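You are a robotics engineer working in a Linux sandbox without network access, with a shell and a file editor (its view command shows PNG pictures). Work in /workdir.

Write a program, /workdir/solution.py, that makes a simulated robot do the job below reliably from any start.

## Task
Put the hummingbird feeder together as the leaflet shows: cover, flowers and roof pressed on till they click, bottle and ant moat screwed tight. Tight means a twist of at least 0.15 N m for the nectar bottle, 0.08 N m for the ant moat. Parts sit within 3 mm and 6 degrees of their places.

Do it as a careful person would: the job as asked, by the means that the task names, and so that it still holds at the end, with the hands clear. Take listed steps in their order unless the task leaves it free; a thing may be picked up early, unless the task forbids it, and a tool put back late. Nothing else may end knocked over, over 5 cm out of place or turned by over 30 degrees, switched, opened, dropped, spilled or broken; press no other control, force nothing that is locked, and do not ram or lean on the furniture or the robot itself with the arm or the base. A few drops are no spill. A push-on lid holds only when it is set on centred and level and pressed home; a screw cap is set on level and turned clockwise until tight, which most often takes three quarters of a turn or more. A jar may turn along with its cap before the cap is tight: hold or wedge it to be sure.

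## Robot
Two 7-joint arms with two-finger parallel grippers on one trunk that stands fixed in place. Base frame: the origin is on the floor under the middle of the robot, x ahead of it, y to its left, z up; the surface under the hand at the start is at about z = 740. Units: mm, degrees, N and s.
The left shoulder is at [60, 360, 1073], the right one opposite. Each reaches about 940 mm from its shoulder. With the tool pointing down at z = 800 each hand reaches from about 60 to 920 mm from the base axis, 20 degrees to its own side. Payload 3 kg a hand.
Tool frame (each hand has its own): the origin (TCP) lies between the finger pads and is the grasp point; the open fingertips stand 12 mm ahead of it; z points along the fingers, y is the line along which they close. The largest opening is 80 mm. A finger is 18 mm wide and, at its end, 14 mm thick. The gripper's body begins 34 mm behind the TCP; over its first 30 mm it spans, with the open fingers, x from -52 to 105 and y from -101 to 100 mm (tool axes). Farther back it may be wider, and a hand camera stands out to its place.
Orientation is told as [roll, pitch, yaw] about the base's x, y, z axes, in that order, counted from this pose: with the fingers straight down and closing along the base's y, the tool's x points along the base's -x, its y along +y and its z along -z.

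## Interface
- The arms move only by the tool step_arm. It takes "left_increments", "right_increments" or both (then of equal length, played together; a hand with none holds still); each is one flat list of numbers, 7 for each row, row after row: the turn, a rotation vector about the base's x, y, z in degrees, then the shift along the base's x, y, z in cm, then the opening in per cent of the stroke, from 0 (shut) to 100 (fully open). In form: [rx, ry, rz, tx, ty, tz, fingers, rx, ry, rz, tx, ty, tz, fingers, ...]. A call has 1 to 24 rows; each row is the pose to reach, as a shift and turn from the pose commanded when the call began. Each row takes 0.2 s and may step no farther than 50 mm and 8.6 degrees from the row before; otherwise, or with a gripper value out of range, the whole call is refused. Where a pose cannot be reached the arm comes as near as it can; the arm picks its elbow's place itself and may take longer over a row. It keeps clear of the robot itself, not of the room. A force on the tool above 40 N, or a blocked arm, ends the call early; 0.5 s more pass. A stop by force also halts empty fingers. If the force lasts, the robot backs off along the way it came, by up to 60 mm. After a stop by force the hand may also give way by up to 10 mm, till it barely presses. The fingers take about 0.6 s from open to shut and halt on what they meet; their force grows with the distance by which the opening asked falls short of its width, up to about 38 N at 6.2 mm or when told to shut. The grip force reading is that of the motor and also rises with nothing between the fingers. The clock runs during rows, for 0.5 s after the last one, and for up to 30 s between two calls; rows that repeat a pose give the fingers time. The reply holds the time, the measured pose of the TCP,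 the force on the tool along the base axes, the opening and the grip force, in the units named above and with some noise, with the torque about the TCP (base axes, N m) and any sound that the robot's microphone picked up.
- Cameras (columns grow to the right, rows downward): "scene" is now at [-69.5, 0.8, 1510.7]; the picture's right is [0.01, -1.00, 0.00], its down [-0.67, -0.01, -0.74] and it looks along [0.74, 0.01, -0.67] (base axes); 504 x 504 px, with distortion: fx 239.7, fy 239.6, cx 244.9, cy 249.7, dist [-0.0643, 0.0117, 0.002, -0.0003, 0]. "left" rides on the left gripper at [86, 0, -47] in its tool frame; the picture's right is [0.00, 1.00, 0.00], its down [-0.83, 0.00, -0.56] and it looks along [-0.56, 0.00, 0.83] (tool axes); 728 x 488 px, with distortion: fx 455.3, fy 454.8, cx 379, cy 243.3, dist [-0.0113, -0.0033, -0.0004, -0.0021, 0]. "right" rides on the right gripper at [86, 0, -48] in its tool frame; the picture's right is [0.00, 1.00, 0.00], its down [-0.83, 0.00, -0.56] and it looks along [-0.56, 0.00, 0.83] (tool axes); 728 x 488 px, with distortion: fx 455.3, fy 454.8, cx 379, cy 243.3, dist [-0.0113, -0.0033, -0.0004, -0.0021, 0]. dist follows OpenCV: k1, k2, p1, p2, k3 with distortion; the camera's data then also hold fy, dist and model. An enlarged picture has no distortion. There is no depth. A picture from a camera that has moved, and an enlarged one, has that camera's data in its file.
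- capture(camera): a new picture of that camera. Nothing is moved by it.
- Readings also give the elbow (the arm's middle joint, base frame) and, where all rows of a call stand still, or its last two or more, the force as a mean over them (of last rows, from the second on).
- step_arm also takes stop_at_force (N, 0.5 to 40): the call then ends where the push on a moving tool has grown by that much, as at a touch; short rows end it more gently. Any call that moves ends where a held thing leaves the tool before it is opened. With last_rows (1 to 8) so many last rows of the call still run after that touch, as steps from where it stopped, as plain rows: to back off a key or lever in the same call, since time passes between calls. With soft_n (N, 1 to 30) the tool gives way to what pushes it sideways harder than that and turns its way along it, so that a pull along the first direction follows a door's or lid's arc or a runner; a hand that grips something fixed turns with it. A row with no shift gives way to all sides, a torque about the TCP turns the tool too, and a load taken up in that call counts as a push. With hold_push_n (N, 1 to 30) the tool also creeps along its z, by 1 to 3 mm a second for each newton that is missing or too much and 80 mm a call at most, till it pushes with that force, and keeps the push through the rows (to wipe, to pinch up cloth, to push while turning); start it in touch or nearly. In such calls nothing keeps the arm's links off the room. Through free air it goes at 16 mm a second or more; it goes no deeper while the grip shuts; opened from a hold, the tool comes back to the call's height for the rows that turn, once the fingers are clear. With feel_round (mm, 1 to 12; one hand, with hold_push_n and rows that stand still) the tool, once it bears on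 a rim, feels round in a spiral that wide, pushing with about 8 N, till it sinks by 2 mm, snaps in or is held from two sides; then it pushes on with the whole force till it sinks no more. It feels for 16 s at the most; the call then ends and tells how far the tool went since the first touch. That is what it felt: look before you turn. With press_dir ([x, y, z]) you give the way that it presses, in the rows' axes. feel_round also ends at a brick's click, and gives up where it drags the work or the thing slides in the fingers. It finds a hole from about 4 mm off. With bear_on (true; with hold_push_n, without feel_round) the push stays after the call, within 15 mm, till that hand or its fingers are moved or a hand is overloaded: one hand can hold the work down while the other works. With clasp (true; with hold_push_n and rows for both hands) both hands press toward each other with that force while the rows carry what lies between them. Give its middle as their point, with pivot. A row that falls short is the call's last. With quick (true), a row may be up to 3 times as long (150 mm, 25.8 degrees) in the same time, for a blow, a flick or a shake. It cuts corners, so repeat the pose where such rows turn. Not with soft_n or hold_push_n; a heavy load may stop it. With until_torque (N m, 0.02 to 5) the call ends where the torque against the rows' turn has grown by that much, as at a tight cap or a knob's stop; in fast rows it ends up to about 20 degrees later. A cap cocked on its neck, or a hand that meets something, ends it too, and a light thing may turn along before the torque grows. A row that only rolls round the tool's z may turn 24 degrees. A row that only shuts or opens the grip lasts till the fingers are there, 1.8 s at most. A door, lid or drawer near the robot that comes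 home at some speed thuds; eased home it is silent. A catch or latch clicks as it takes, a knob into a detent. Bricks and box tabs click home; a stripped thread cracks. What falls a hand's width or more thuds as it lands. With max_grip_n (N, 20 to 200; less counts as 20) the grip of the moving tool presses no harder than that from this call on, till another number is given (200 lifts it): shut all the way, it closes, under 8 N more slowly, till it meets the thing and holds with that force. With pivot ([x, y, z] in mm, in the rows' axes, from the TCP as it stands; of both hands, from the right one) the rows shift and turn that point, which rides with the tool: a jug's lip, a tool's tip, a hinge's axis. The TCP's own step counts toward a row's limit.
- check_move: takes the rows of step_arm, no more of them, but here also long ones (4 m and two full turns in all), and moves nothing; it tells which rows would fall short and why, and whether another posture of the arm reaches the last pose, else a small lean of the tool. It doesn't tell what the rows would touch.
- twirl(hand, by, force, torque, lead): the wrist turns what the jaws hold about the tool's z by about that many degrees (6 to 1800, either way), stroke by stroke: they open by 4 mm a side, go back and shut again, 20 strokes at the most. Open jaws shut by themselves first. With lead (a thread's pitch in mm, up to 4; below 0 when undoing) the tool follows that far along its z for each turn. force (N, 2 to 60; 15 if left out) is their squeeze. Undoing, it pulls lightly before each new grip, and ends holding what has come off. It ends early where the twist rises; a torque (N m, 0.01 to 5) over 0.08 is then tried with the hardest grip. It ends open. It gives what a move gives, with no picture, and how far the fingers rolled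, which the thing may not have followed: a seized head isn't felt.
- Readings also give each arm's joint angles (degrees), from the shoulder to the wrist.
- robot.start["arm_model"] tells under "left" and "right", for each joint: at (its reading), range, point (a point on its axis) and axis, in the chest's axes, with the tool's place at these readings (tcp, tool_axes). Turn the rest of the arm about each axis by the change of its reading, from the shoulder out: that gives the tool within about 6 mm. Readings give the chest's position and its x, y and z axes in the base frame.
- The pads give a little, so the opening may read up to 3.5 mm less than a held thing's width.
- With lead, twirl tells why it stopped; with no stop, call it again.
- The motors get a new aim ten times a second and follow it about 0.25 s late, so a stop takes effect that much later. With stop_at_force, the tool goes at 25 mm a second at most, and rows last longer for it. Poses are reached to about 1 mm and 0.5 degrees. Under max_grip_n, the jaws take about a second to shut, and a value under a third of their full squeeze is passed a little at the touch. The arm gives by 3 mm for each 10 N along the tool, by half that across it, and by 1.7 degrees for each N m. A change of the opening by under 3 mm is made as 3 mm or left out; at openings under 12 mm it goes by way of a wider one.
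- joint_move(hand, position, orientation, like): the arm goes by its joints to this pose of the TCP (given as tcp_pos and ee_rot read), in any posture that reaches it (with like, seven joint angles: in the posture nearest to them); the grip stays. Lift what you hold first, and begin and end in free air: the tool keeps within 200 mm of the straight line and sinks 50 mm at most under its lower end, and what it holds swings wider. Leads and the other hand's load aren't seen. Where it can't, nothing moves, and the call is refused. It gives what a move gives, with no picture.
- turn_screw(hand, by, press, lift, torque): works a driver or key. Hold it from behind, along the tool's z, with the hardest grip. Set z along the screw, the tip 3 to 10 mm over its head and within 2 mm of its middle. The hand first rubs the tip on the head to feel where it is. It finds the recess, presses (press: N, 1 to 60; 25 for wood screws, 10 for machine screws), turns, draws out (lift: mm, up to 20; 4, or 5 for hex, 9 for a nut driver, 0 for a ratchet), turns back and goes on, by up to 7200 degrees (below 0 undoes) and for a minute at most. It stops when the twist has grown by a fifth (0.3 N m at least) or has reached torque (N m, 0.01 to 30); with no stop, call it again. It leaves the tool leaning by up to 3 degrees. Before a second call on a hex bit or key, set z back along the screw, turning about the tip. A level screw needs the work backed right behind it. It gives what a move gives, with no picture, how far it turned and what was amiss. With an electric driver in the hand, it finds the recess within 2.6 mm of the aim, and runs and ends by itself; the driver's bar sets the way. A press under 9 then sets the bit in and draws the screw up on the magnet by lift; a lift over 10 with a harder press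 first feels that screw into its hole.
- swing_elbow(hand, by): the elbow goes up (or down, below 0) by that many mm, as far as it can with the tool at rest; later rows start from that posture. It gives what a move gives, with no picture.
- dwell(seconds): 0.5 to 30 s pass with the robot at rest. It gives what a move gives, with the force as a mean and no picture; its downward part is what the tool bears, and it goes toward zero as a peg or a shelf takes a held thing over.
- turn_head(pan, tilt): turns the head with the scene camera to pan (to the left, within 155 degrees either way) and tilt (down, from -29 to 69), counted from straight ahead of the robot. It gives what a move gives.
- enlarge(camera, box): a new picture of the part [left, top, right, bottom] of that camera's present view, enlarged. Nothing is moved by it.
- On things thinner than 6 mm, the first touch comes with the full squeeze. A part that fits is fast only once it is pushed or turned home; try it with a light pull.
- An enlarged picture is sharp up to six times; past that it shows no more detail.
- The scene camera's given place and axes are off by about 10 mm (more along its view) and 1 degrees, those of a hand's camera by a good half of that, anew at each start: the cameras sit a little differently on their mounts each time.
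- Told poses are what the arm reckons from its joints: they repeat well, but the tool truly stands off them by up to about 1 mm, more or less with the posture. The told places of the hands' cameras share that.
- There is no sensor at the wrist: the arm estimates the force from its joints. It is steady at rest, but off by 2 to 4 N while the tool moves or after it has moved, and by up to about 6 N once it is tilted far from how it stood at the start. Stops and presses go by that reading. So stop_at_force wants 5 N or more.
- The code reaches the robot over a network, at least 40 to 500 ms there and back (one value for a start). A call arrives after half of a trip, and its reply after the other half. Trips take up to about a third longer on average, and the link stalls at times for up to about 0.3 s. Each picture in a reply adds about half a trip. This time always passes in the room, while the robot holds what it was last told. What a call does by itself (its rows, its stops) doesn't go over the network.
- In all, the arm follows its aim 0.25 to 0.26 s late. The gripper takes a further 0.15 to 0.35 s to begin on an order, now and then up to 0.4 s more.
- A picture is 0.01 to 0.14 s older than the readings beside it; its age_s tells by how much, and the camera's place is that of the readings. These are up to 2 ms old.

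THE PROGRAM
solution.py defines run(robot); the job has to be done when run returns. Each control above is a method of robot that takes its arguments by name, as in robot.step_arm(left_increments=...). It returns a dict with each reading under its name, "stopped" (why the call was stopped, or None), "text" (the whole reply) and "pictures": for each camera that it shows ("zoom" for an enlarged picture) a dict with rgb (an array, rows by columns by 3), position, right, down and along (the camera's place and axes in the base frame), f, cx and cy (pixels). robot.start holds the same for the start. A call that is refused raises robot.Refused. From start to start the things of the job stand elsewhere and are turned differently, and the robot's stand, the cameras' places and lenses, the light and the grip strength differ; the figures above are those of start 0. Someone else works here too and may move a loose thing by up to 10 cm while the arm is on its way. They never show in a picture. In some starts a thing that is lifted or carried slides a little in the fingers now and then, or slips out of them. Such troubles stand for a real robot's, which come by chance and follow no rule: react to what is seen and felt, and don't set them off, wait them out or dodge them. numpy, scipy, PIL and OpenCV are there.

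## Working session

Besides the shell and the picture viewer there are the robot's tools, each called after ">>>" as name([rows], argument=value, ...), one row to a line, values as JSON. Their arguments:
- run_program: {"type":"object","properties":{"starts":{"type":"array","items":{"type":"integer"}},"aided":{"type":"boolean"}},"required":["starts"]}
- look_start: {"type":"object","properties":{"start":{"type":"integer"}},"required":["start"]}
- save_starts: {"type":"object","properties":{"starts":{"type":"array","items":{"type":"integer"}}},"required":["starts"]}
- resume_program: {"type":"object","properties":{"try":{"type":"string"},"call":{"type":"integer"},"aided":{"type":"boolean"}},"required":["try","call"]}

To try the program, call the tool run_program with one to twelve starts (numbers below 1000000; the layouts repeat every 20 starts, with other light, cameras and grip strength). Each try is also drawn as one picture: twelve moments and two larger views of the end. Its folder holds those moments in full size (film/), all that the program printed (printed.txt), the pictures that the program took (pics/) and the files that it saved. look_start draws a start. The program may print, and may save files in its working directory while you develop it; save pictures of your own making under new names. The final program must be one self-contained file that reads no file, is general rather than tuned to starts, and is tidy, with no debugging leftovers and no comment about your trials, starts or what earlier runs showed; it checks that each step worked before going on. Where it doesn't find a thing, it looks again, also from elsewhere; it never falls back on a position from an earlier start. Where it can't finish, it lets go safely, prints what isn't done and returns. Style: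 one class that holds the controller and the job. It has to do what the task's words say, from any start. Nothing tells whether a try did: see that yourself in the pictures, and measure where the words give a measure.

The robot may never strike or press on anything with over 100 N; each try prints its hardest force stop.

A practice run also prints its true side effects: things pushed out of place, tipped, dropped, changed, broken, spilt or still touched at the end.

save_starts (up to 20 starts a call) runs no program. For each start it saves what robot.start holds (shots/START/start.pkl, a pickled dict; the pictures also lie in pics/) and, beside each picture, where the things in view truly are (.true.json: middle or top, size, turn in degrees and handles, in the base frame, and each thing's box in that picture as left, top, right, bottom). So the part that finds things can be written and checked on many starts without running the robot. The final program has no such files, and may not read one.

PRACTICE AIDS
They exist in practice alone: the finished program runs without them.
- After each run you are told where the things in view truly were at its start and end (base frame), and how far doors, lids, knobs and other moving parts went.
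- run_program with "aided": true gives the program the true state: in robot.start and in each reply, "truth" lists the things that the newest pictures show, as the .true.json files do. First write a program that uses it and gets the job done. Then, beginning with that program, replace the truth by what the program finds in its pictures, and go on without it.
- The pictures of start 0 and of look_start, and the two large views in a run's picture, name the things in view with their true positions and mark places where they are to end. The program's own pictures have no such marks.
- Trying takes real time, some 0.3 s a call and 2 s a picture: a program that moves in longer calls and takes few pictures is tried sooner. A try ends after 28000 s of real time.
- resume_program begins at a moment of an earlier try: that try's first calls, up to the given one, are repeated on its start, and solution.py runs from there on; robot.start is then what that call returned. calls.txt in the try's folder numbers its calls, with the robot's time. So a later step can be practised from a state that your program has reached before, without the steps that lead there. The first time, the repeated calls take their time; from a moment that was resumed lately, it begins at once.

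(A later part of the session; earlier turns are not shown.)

>>> run_program(starts=[100,101,102,103,104,105,106,107,108,109,110,111], aided=false)

```text
start 100: the program ran to its end; ended at 1003 s after 518 calls; force stops 0; side effects: none; picture: runs/042_start100/film.png
truly, at the start (base frame, mm): feeder basin middle [689.0, 187.0, 757.0], turned -169.0 degrees; perch ring middle [701.0, 520.0, 757.0], turned -78.0 degrees; neck washer middle [662.0, 364.0, 754.0], turned -78.0 degrees; feeder cover middle [769.0, -64.0, 762.0], turned -96.0 degrees; feeder flower middle [647.0, -13.0, 759.0], turned -96.0 degrees; feeder flower middle [659.0, -88.0, 756.0], turned 50.0 degrees; feeder flower middle [518.0, -128.0, 752.0], turned -80.0 degrees; feeder flower middle [471.0, -43.0, 752.0], turned -101.0 degrees; feeder flower middle [623.0, -236.0, 759.0], turned -4.0 degrees; nectar bottle middle [772.0, -175.0, 808.0], turned -96.0 degrees; copper roof middle [784.0, 389.0, 769.0], turned -78.0 degrees; ant moat middle [705.0, -238.0, 775.0], turned -96.0 degrees; flower tray middle [716.0, -133.0, 751.0], turned -96.0 degrees; perch tray middle [710.0, 476.0, 748.0], turned -78.0 degrees
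truly, at the end (base frame, mm): feeder basin middle [498.0, 138.0, 757.0], turned -85.0 degrees; perch ring middle [497.0, 139.0, 756.0], turned 97.0 degrees; neck washer middle [497.0, 137.0, 785.0], turned 68.0 degrees; feeder cover middle [498.0, 138.0, 786.0], turned 166.0 degrees; feeder flower middle [507.0, 177.0, 788.0], turned 91.0 degrees; feeder flower middle [464.0, 159.0, 788.0], turned -85.0 degrees; feeder flower middle [538.0, 141.0, 788.0], turned -157.0 degrees; feeder flower middle [467.0, 112.0, 788.0], turned 53.0 degrees; feeder flower middle [512.0, 101.0, 788.0], turned -111.0 degrees; nectar bottle middle [498.0, 138.0, 851.0], turned 38.0 degrees; copper roof middle [498.0, 138.0, 928.0], turned 15.0 degrees; ant moat middle [498.0, 138.0, 970.0], turned 67.0 degrees; yellow t-shirt middle [660.0, 802.0, 762.0], its own corners (two of the hem, then the upper outer ends) [[683.0, 751.0, 743.0], [654.0, 806.0, 742.0], [722.0, 834.0, 741.0], [545.0, 758.0, 741.0]], the middle of its top edge [625.0, 847.0, 742.0], 22% lying open
The feeder is assembled.

start 101: the program ran to its end; ended at 995 s after 489 calls; force stops 0; side effects: none; picture: runs/042_start101/film.png
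truly, at the start (base frame, mm): feeder basin middle [621.0, 231.0, 757.0], turned -5.0 degrees; perch ring middle [627.0, 580.0, 757.0], turned -92.0 degrees; neck washer middle [553.0, 437.0, 754.0], turned -92.0 degrees; feeder cover middle [655.0, -5.0, 762.0], turned -90.0 degrees; feeder flower middle [528.0, 32.0, 759.0], turned -90.0 degrees; feeder flower middle [379.0, -65.0, 752.0], turned -34.0 degrees; feeder flower middle [351.0, -123.0, 752.0], turned 99.0 degrees; feeder flower middle [431.0, -30.0, 752.0], turned 178.0 degrees; feeder flower middle [528.0, -192.0, 759.0], turned 2.0 degrees; nectar bottle middle [670.0, -115.0, 808.0], turned -90.0 degrees; copper roof middle [678.0, 434.0, 769.0], turned -92.0 degrees; ant moat middle [610.0, -185.0, 775.0], turned -90.0 degrees; flower tray middle [610.0, -80.0, 751.0], turned -90.0 degrees; perch tray middle [626.0, 535.0, 748.0], turned -92.0 degrees
truly, at the end (base frame, mm): feeder basin middle [418.0, 190.0, 757.0], turned -114.0 degrees; perch ring middle [418.0, 189.0, 756.0], turned -85.0 degrees; neck washer middle [418.0, 191.0, 785.0], turned -127.0 degrees; feeder cover middle [418.0, 190.0, 786.0], turned -86.0 degrees; feeder flower middle [452.0, 169.0, 788.0], turned -16.0 degrees; feeder flower middle [378.0, 187.0, 788.0], turned -156.0 degrees; feeder flower middle [403.0, 227.0, 788.0], turned 143.0 degrees; feeder flower middle [408.0, 151.0, 788.0], turned 50.0 degrees; nectar bottle middle [418.0, 190.0, 851.0], turned -175.0 degrees; copper roof middle [418.0, 190.0, 928.0], turned -45.0 degrees; ant moat middle [418.0, 190.0, 970.0], turned 47.0 degrees; perch tray middle [626.0, 535.0, 748.0], turned -92.0 degrees; yellow t-shirt middle [560.0, 852.0, 762.0], its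 own corners (two of the hem, then the upper outer ends) [[583.0, 801.0, 743.0], [554.0, 856.0, 742.0], [622.0, 884.0, 741.0], [445.0, 808.0, 741.0]], the middle of its top edge [525.0, 897.0, 742.0], 22% lying open
The feeder is assembled.

start 102: the program ran to its end; ended at 1173 s after 512 calls; force stops 0; side effects: none; picture: runs/042_start102/film.png
truly, at the start (base frame, mm): feeder basin middle [631.0, 241.0, 757.0], turned 157.0 degrees; perch ring middle [596.0, 596.0, 757.0], turned -89.0 degrees; neck washer middle [527.0, 451.0, 754.0], turned -89.0 degrees; feeder cover middle [652.0, 1.0, 762.0], turned -88.0 degrees; feeder flower middle [524.0, 34.0, 759.0], turned -88.0 degrees; feeder flower middle [469.0, 22.0, 752.0], turned -111.0 degrees; feeder flower middle [463.0, -157.0, 751.0], turned 23.0 degrees; feeder flower middle [473.0, -82.0, 752.0], turned 126.0 degrees; feeder flower middle [530.0, -190.0, 759.0], turned 4.0 degrees; nectar bottle middle [670.0, -109.0, 808.0], turned -88.0 degrees; copper roof middle [652.0, 452.0, 769.0], turned -89.0 degrees; ant moat middle [612.0, -180.0, 775.0], turned -88.0 degrees; flower tray middle [609.0, -75.0, 751.0], turned -88.0 degrees; feeder leaflet middle [917.0, 231.0, 873.0], turned -97.0 degrees; perch tray middle [596.0, 551.0, 748.0], turned -89.0 degrees
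truly, at the end (base frame, mm): feeder basin middle [406.0, 200.0, 757.0], turned -121.0 degrees; perch ring middle [406.0, 202.0, 756.0], turned 119.0 degrees; feeder cover middle [406.0, 200.0, 786.0], turned 106.0 degrees; feeder flower middle [382.0, 169.0, 788.0], turned -175.0 degrees; feeder flower middle [429.0, 167.0, 788.0], turned 119.0 degrees; feeder flower middle [369.0, 214.0, 788.0], turned 177.0 degrees; feeder flower middle [408.0, 240.0, 788.0], turned -45.0 degrees; nectar bottle middle [406.0, 200.0, 851.0], turned 11.0 degrees; copper roof middle [406.0, 200.0, 928.0], turned -44.0 degrees; ant moat middle [406.0, 200.0, 970.0], turned 48.0 degrees; perch tray middle [596.0, 551.0, 748.0], turned -89.0 degrees; yellow t-shirt middle [560.0, 852.0, 762.0], its own corners (two of the hem, then the upper outer ends) [[583.0, 801.0, 743.0], [554.0, 856.0, 742.0], [622.0, 884.0, 741.0], [445.0, 808.0, 741.0]], the middle of its top edge [525.0, 897.0, 742.0], 22% lying open
The feeder is assembled.

start 103: the program ran to its end; ended at 1164 s after 467 calls; force stops 0; side effects: none; picture: runs/042_start103/film.png
truly, at the start (base frame, mm): feeder basin middle [746.0, 196.0, 757.0], turned -112.0 degrees; perch ring middle [734.0, 524.0, 757.0], turned -94.0 degrees; neck washer middle [654.0, 384.0, 754.0], turned -94.0 degrees; feeder cover middle [763.0, -51.0, 762.0], turned -93.0 degrees; feeder flower middle [638.0, -7.0, 759.0], turned -93.0 degrees; feeder flower middle [454.0, -99.0, 752.0], turned 138.0 degrees; feeder flower middle [659.0, -166.0, 755.0], turned -16.0 degrees; feeder flower middle [603.0, -179.0, 756.0], turned -129.0 degrees; feeder flower middle [627.0, -231.0, 759.0], turned -1.0 degrees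; nectar bottle middle [772.0, -161.0, 808.0], turned -93.0 degrees; copper roof middle [779.0, 375.0, 769.0], turned -94.0 degrees; ant moat middle [709.0, -228.0, 775.0], turned -93.0 degrees; flower tray middle [714.0, -123.0, 751.0], turned -93.0 degrees; perch tray middle [731.0, 479.0, 748.0], turned -94.0 degrees
truly, at the end (base frame, mm): feeder basin middle [439.0, 70.0, 757.0], turned 110.0 degrees; perch ring middle [440.0, 69.0, 756.0], turned -150.0 degrees; neck washer middle [488.0, 121.0, 753.0], turned -91.0 degrees; feeder cover middle [439.0, 70.0, 786.0], turned -48.0 degrees; feeder flower middle [404.0, 90.0, 788.0], turned -12.0 degrees; feeder flower middle [479.0, 74.0, 788.0], turned 91.0 degrees; feeder flower middle [456.0, 33.0, 788.0], turned 70.0 degrees; feeder flower middle [410.0, 43.0, 788.0], turned 128.0 degrees; feeder flower middle [447.0, 109.0, 788.0], turned 41.0 degrees; nectar bottle middle [772.0, -161.0, 808.0], turned -93.0 degrees; copper roof middle [779.0, 375.0, 769.0], turned -94.0 degrees; ant moat middle [709.0, -228.0, 775.0], turned -93.0 degrees; yellow t-shirt middle [660.0, 802.0, 762.0], its own corners (two of the hem, then the upper outer ends) [[683.0, 751.0, 743.0], [654.0, 806.0, 742.0], [722.0, 834.0, 741.0], [545.0, 758.0, 741.0]], the middle of its top edge [625.0, 847.0, 742.0], 22% lying open
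Mishap: the arm was stopped on its way.
Mishap: the washer is not where it was seen.
Mishap: the washer is not where it was seen.
Mishap: the washer is not where it was seen.
Mishap: the washer is not where it was seen.
Mishap: the washer is not where it was seen.
Mishap: no washer is to be seen.
Mishap: no washer is to be seen.
Mishap: the washer is not where it was seen.
Mishap: the washer is not where it was seen.
Not done: washer, bottle, roof, moat.

start 104: the program ran to its end; ended at 1140 s after 513 calls; force stops 0; side effects: none; picture: runs/042_start104/film.png
truly, at the start (base frame, mm): feeder basin middle [765.0, 192.0, 757.0], turned 100.0 degrees; perch ring middle [740.0, 530.0, 757.0], turned -91.0 degrees; neck washer middle [668.0, 386.0, 754.0], turned -91.0 degrees; feeder cover middle [764.0, -51.0, 762.0], turned -89.0 degrees; feeder flower middle [636.0, -16.0, 759.0], turned -89.0 degrees; feeder flower middle [528.0, -60.0, 752.0], turned -70.0 degrees; feeder flower middle [606.0, -123.0, 756.0], turned -156.0 degrees; feeder flower middle [652.0, -155.0, 755.0], turned 5.0 degrees; feeder flower middle [641.0, -240.0, 759.0], turned 3.0 degrees; nectar bottle middle [781.0, -161.0, 808.0], turned -89.0 degrees; copper roof middle [793.0, 384.0, 769.0], turned -91.0 degrees; ant moat middle [722.0, -232.0, 775.0], turned -89.0 degrees; flower tray middle [720.0, -127.0, 751.0], turned -89.0 degrees
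truly, at the end (base frame, mm): feeder basin middle [486.0, 113.0, 757.0], turned -15.0 degrees; perch ring middle [486.0, 114.0, 756.0], turned -90.0 degrees; neck washer middle [487.0, 114.0, 785.0], turned -128.0 degrees; feeder cover middle [486.0, 113.0, 786.0], turned -23.0 degrees; feeder flower middle [446.0, 117.0, 788.0], turned 16.0 degrees; feeder flower middle [521.0, 133.0, 788.0], turned -102.0 degrees; feeder flower middle [470.0, 76.0, 788.0], turned 151.0 degrees; feeder flower middle [516.0, 87.0, 788.0], turned 23.0 degrees; feeder flower middle [477.0, 152.0, 788.0], turned 66.0 degrees; nectar bottle middle [486.0, 113.0, 851.0], turned -140.0 degrees; copper roof middle [486.0, 113.0, 928.0], turned 2.0 degrees; ant moat middle [486.0, 113.0, 970.0], turned 81.0 degrees; yellow t-shirt middle [660.0, 802.0, 762.0], its own corners (two of the hem, then the upper outer ends) [[683.0, 751.0, 743.0], [654.0, 806.0, 742.0], [722.0, 834.0, 741.0], [545.0, 758.0, 741.0]], the middle of its top edge [625.0, 847.0, 742.0], 22% lying open
Mishap: the fingers did not get the ring.
The feeder is assembled.

start 105: the program ran to its end; ended at 556 s after 294 calls; force stops 0; side effects: none; picture: runs/042_start105/film.png
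truly, at the start (base frame, mm): feeder basin middle [703.0, 182.0, 757.0], turned 5.0 degrees; perch ring middle [629.0, 538.0, 757.0], turned -93.0 degrees; neck washer middle [551.0, 397.0, 754.0], turned -93.0 degrees; feeder cover middle [655.0, -55.0, 762.0], turned -90.0 degrees; feeder flower middle [528.0, -18.0, 759.0], turned -90.0 degrees; feeder flower middle [394.0, -113.0, 752.0], turned -41.0 degrees; feeder flower middle [557.0, -67.0, 756.0], turned 165.0 degrees; feeder flower middle [377.0, -201.0, 752.0], turned -33.0 degrees; feeder flower middle [528.0, -242.0, 759.0], turned 2.0 degrees; nectar bottle middle [670.0, -165.0, 808.0], turned -90.0 degrees; copper roof middle [676.0, 390.0, 769.0], turned -93.0 degrees; ant moat middle [610.0, -235.0, 775.0], turned -90.0 degrees; flower tray middle [610.0, -130.0, 751.0], turned -90.0 degrees; perch tray middle [627.0, 493.0, 748.0], turned -93.0 degrees
truly, at the end (base frame, mm): feeder basin middle [461.0, 167.0, 757.0], turned -123.0 degrees; perch ring middle [462.0, 167.0, 756.0], turned -126.0 degrees; neck washer middle [541.0, 373.0, 746.0], turned -101.0 degrees; feeder cover middle [461.0, 167.0, 786.0], turned -90.0 degrees; feeder flower middle [421.0, 168.0, 788.0], turned -168.0 degrees; feeder flower middle [493.0, 143.0, 788.0], turned -11.0 degrees; feeder flower middle [449.0, 205.0, 788.0], turned -120.0 degrees; feeder flower middle [494.0, 190.0, 788.0], turned -61.0 degrees; feeder flower middle [449.0, 129.0, 788.0], turned -6.0 degrees; nectar bottle middle [670.0, -165.0, 808.0], turned -90.0 degrees; copper roof middle [676.0, 390.0, 769.0], turned -93.0 degrees; ant moat middle [610.0, -235.0, 775.0], turned -90.0 degrees; yellow t-shirt middle [560.0, 802.0,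 762.0], its own corners (two of the hem, then the upper outer ends) [[583.0, 751.0, 743.0], [554.0, 806.0, 742.0], [622.0, 834.0, 741.0], [445.0, 758.0, 741.0]], the middle of its top edge [525.0, 847.0, 742.0], 22% lying open; perch tray middle [626.0, 493.0, 748.0], turned -93.0 degrees
Mishap: the fingers did not get the washer.
Mishap: the arm was stopped on its way.
Mishap: the fingers met something at the washer.
Mishap: the fingers met something at the washer.
Mishap: the fingers met something at the washer.
Mishap: the fingers met something at the washer.
Mishap: the fingers met something at the washer.
Mishap: the fingers met something at the washer.
Mishap: the fingers met something at the washer.
Mishap: the fingers met something at the washer.
Not done: washer, bottle, roof, moat.

start 106: the program ran to its end; ended at 1204 s after 525 calls; force stops 0; side effects: none; picture: runs/042_start106/film.png
truly, at the start (base frame, mm): feeder basin middle [631.0, 134.0, 757.0], turned -166.0 degrees; perch ring middle [581.0, 474.0, 757.0], turned -75.0 degrees; neck washer middle [551.0, 315.0, 754.0], turned -75.0 degrees; feeder cover middle [655.0, -105.0, 762.0], turned -90.0 degrees; feeder flower middle [528.0, -68.0, 759.0], turned -90.0 degrees; feeder flower middle [406.0, -125.0, 752.0], turned -14.0 degrees; feeder flower middle [436.0, -203.0, 752.0], turned 42.0 degrees; feeder flower middle [560.0, -200.0, 756.0], turned 107.0 degrees; feeder flower middle [528.0, -292.0, 759.0], turned 2.0 degrees; nectar bottle middle [670.0, -215.0, 808.0], turned -90.0 degrees; copper roof middle [672.0, 348.0, 769.0], turned -75.0 degrees; ant moat middle [610.0, -285.0, 775.0], turned -90.0 degrees; feeder leaflet middle [904.0, 138.0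, 873.0], turned -91.0 degrees; flower tray middle [610.0, -180.0, 751.0], turned -90.0 degrees; perch tray middle [593.0, 430.0, 748.0], turned -75.0 degrees
truly, at the end (base frame, mm): feeder basin middle [452.0, 108.0, 757.0], turned 83.0 degrees; perch ring middle [453.0, 108.0, 756.0], turned -107.0 degrees; feeder cover middle [452.0, 108.0, 786.0], turned -49.0 degrees; feeder flower middle [422.0, 82.0, 788.0], turned -128.0 degrees; feeder flower middle [492.0, 112.0, 788.0], turned 84.0 degrees; feeder flower middle [461.0, 147.0, 788.0], turned 18.0 degrees; feeder flower middle [467.0, 71.0, 788.0], turned -139.0 degrees; feeder flower middle [418.0, 129.0, 788.0], turned 96.0 degrees; nectar bottle middle [452.0, 108.0, 851.0], turned -139.0 degrees; copper roof middle [452.0, 108.0, 928.0], turned 33.0 degrees; ant moat middle [452.0, 108.0, 970.0], turned 83.0 degrees; yellow t-shirt middle [560.0, 752.0, 762.0], its own corners (two of the hem, then the upper outer ends) [[583.0, 701.0, 743.0], [554.0, 756.0, 742.0], [622.0, 784.0, 741.0], [445.0, 708.0, 741.0]], the middle of its top edge [525.0, 797.0, 742.0], 22% lying open; perch tray middle [593.0, 430.0, 748.0], turned -75.0 degrees
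Mishap: the cover is not where it was seen.
Mishap: the arm was stopped on its way.
The feeder is assembled.

start 107: the program ran to its end; ended at 1029 s after 526 calls; force stops 0; side effects: none; picture: runs/042_start107/film.png
truly, at the start (base frame, mm): feeder basin middle [598.0, 163.0, 757.0], turned -19.0 degrees; perch ring middle [620.0, 493.0, 757.0], turned -83.0 degrees; neck washer middle [567.0, 341.0, 754.0], turned -83.0 degrees; feeder cover middle [655.0, -55.0, 762.0], turned -90.0 degrees; feeder flower middle [528.0, -18.0, 759.0], turned -90.0 degrees; feeder flower middle [457.0, -52.0, 751.0], turned -123.0 degrees; feeder flower middle [554.0, -142.0, 756.0], turned 33.0 degrees; feeder flower middle [335.0, -84.0, 752.0], turned 143.0 degrees; feeder flower middle [528.0, -242.0, 759.0], turned 2.0 degrees; nectar bottle middle [670.0, -165.0, 808.0], turned -90.0 degrees; copper roof middle [691.0, 355.0, 769.0], turned -83.0 degrees; ant moat middle [610.0, -235.0, 775.0], turned -90.0 degrees; flower tray middle [610.0, -130.0, 751.0], turned -90.0 degrees; perch tray middle [625.0, 448.0, 748.0], turned -83.0 degrees; feeder leaflet middle [943.0, 201.0, 873.0], turned -92.0 degrees
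truly, at the end (base frame, mm): feeder basin middle [447.0, 167.0, 757.0], turned 67.0 degrees; perch ring middle [448.0, 167.0, 756.0], turned 94.0 degrees; neck washer middle [447.0, 167.0, 785.0], turned 50.0 degrees; feeder cover middle [447.0, 167.0, 786.0], turned 116.0 degrees; feeder flower middle [428.0, 132.0, 788.0], turned 76.0 degrees; feeder flower middle [442.0, 207.0, 788.0], turned 7.0 degrees; feeder flower middle [483.0, 185.0, 788.0], turned 146.0 degrees; feeder flower middle [408.0, 174.0, 788.0], turned 14.0 degrees; feeder flower middle [475.0, 139.0, 788.0], turned -118.0 degrees; nectar bottle middle [447.0, 167.0, 851.0], turned 59.0 degrees; copper roof middle [447.0, 167.0, 928.0], turned 31.0 degrees; ant moat middle [447.0, 167.0, 970.0], turned 90.0 degrees; yellow t-shirt middle [560.0, 802.0, 762.0], its own corners (two of the hem, then the upper outer ends) [[583.0, 751.0, 743.0], [554.0, 806.0, 742.0], [622.0, 834.0, 741.0], [445.0, 758.0, 741.0]], the middle of its top edge [525.0, 847.0, 742.0], 22% lying open; perch tray middle [625.0, 448.0, 748.0], turned -83.0 degrees
The feeder is assembled.

start 108: the program ran to its end; ended at 1173 s after 517 calls; force stops 0; side effects: none; picture: runs/042_start108/film.png
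truly, at the start (base frame, mm): feeder basin middle [763.0, 211.0, 757.0], turned 38.0 degrees; perch ring middle [724.0, 586.0, 757.0], turned -99.0 degrees; neck washer middle [633.0, 453.0, 754.0], turned -99.0 degrees; feeder cover middle [755.0, -5.0, 762.0], turned -90.0 degrees; feeder flower middle [628.0, 32.0, 759.0], turned -90.0 degrees; feeder flower middle [447.0, -35.0, 752.0], turned 142.0 degrees; feeder flower middle [607.0, -29.0, 756.0], turned 7.0 degrees; feeder flower middle [657.0, -123.0, 755.0], turned -10.0 degrees; feeder flower middle [628.0, -192.0, 759.0], turned 2.0 degrees; nectar bottle middle [770.0, -115.0, 808.0], turned -90.0 degrees; copper roof middle [756.0, 434.0, 769.0], turned -99.0 degrees; ant moat middle [710.0, -185.0, 775.0], turned -90.0 degrees; flower tray middle [710.0, -80.0, 751.0], turned -90.0 degrees; perch tray middle [717.0, 541.0, 748.0], turned -99.0 degrees; feeder leaflet middle [1030.0, 264.0, 873.0], turned -83.0 degrees
truly, at the end (base frame, mm): feeder basin middle [472.0, 147.0, 757.0], turned -92.0 degrees; perch ring middle [473.0, 147.0, 756.0], turned -128.0 degrees; neck washer middle [471.0, 147.0, 784.0], turned -147.0 degrees; feeder cover middle [472.0, 147.0, 786.0], turned -46.0 degrees; feeder flower middle [437.0, 165.0, 788.0], turned -46.0 degrees; feeder flower middle [512.0, 153.0, 788.0], turned -146.0 degrees; feeder flower middle [444.0, 119.0, 788.0], turned -107.0 degrees; feeder flower middle [490.0, 111.0, 788.0], turned 109.0 degrees; feeder flower middle [479.0, 186.0, 788.0], turned -16.0 degrees; nectar bottle middle [472.0, 147.0, 851.0], turned -138.0 degrees; copper roof middle [472.0, 147.0, 928.0], turned 0.0 degrees; ant moat middle [472.0, 147.0, 970.0],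 turned 93.0 degrees
Mishap: the bottle is not where it was seen.
The feeder is assembled.

start 109: the program ran to its end; ended at 1184 s after 514 calls; force stops 0; side effects: none; picture: runs/042_start109/film.png
truly, at the start (base frame, mm): feeder basin middle [614.0, 151.0, 757.0], turned 37.0 degrees; perch ring middle [672.0, 540.0, 757.0], turned -87.0 degrees; neck washer middle [611.0, 391.0, 754.0], turned -87.0 degrees; feeder cover middle [739.0, -57.0, 762.0], turned -91.0 degrees; feeder flower middle [613.0, -18.0, 759.0], turned -91.0 degrees; feeder flower middle [432.0, -184.0, 752.0], turned 15.0 degrees; feeder flower middle [594.0, -179.0, 756.0], turned 177.0 degrees; feeder flower middle [455.0, -36.0, 752.0], turned -58.0 degrees; feeder flower middle [610.0, -242.0, 759.0], turned 1.0 degrees; nectar bottle middle [753.0, -167.0, 808.0], turned -91.0 degrees; copper roof middle [735.0, 398.0, 769.0], turned -87.0 degrees; ant moat middle [692.0, -236.0, 775.0], turned -91.0 degrees; flower tray middle [693.0, -131.0, 751.0], turned -91.0 degrees
truly, at the end (base frame, mm): feeder basin middle [473.0, 117.0, 757.0], turned 106.0 degrees; perch ring middle [472.0, 117.0, 756.0], turned 68.0 degrees; neck washer middle [471.0, 117.0, 785.0], turned 45.0 degrees; feeder cover middle [473.0, 117.0, 786.0], turned 146.0 degrees; feeder flower middle [495.0, 150.0, 788.0], turned 68.0 degrees; feeder flower middle [435.0, 104.0, 788.0], turned 173.0 degrees; feeder flower middle [448.0, 149.0, 788.0], turned 146.0 degrees; feeder flower middle [474.0, 77.0, 788.0], turned -165.0 degrees; feeder flower middle [511.0, 106.0, 788.0], turned -71.0 degrees; nectar bottle middle [473.0, 117.0, 851.0], turned 50.0 degrees;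 copper roof middle [473.0, 117.0, 928.0], turned 11.0 degrees; ant moat middle [473.0, 117.0, 970.0], turned 91.0 degrees; yellow t-shirt middle [610.0, 802.0, 762.0], its own corners (two of the hem, then the upper outer ends) [[633.0, 751.0, 743.0], [604.0, 806.0, 742.0], [672.0, 834.0, 741.0], [495.0, 758.0, 741.0]], the middle of its top edge [575.0, 847.0, 742.0], 22% lying open; perch tray middle [675.0, 495.0, 748.0], turned -87.0 degrees
The feeder is assembled.

start 110: the program ran to its end; ended at 1065 s after 518 calls; force stops 0; side effects: none; picture: runs/042_start110/film.png
truly, at the start (base frame, mm): feeder basin middle [605.0, 176.0, 757.0], turned -7.0 degrees; perch ring middle [681.0, 519.0, 757.0], turned -86.0 degrees; neck washer middle [622.0, 370.0, 754.0], turned -86.0 degrees; feeder cover middle [705.0, -55.0, 762.0], turned -90.0 degrees; feeder flower middle [578.0, -18.0, 759.0], turned -90.0 degrees; feeder flower middle [474.0, -106.0, 752.0], turned -36.0 degrees; feeder flower middle [511.0, -37.0, 751.0], turned -37.0 degrees; feeder flower middle [605.0, -116.0, 755.0], turned -43.0 degrees; feeder flower middle [578.0, -242.0, 759.0], turned 2.0 degrees; nectar bottle middle [720.0, -165.0, 808.0], turned -90.0 degrees; copper roof middle [747.0, 379.0, 769.0], turned -86.0 degrees; ant moat middle [660.0, -235.0, 775.0], turned -90.0 degrees; flower tray middle [660.0, -130.0, 751.0], turned -90.0 degrees; perch tray middle [684.0, 475.0, 748.0], turned -86.0 degrees; feeder leaflet middle [955.0, 206.0, 873.0], turned -96.0 degrees
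truly, at the end (base frame, mm): feeder basin middle [437.0, 144.0, 757.0], turned -127.0 degrees; perch ring middle [438.0, 143.0, 756.0], turned -113.0 degrees; neck washer middle [436.0, 144.0, 785.0], turned -143.0 degrees; feeder cover middle [437.0, 144.0, 786.0], turned -91.0 degrees; feeder flower middle [425.0, 182.0, 788.0], turned -47.0 degrees; feeder flower middle [470.0, 167.0, 788.0], turned -58.0 degrees; feeder flower middle [424.0, 106.0, 788.0], turned -51.0 degrees; feeder flower middle [469.0, 120.0, 788.0], turned 76.0 degrees; feeder flower middle [397.0, 144.0, 788.0], turned 126.0 degrees; nectar bottle middle [437.0, 144.0, 851.0], turned -133.0 degrees; copper roof middle [437.0, 144.0, 928.0], turned 6.0 degrees; ant moat middle [437.0, 144.0, 970.0], turned 87.0 degrees; yellow t-shirt middle [610.0, 802.0, 762.0], its own corners (two of the hem, then the upper outer ends) [[633.0, 751.0, 743.0], [604.0, 806.0, 742.0], [672.0, 834.0, 741.0], [495.0, 758.0, 741.0]], the middle of its top edge [575.0, 847.0, 742.0], 22% lying open
Mishap: the arm was stopped on its way.
The feeder is assembled.

start 111: the program ran to its end; ended at 1199 s after 574 calls; force stops 0; side effects: none; picture: runs/042_start111/film.png
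truly, at the start (base frame, mm): feeder basin middle [816.0, 240.0, 757.0], turned 95.0 degrees; perch ring middle [742.0, 639.0, 757.0], turned -106.0 degrees; neck washer middle [634.0, 519.0, 754.0], turned -106.0 degrees; feeder cover middle [770.0, 42.0, 762.0], turned -96.0 degrees; feeder flower middle [648.0, 91.0, 759.0], turned -96.0 degrees; feeder flower middle [658.0, -15.0, 756.0], turned -19.0 degrees; feeder flower middle [571.0, -95.0, 751.0], turned 45.0 degrees; feeder flower middle [637.0, -77.0, 759.0], turned -27.0 degrees; feeder flower middle [626.0, -132.0, 759.0], turned -4.0 degrees; nectar bottle middle [775.0, -69.0, 808.0], turned -96.0 degrees; copper roof middle [754.0, 484.0, 769.0], turned -106.0 degrees; ant moat middle [708.0, -133.0, 775.0], turned -96.0 degrees; flower tray middle [718.0, -29.0, 751.0], turned -96.0 degrees
truly, at the end (base frame, mm): feeder basin middle [452.0, 48.0, 757.0], turned 99.0 degrees; perch ring middle [451.0, 49.0, 756.0], turned 5.0 degrees; neck washer middle [451.0, 48.0, 785.0], turned -21.0 degrees; feeder cover middle [452.0, 48.0, 786.0], turned 47.0 degrees; feeder flower middle [482.0, 21.0, 788.0], turned 121.0 degrees; feeder flower middle [435.0, 12.0, 788.0], turned -128.0 degrees; feeder flower middle [444.0, 87.0, 788.0], turned -166.0 degrees; feeder flower middle [412.0, 53.0, 788.0], turned 79.0 degrees; feeder flower middle [487.0, 68.0, 788.0], turned -174.0 degrees; nectar bottle middle [452.0, 48.0, 851.0], turned -35.0 degrees; copper roof middle [452.0, 48.0, 928.0], turned -18.0 degrees; ant moat middle [452.0, 48.0, 970.0], turned 57.0 degrees
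Mishap: the flower needs another grip.
The feeder is assembled.
```

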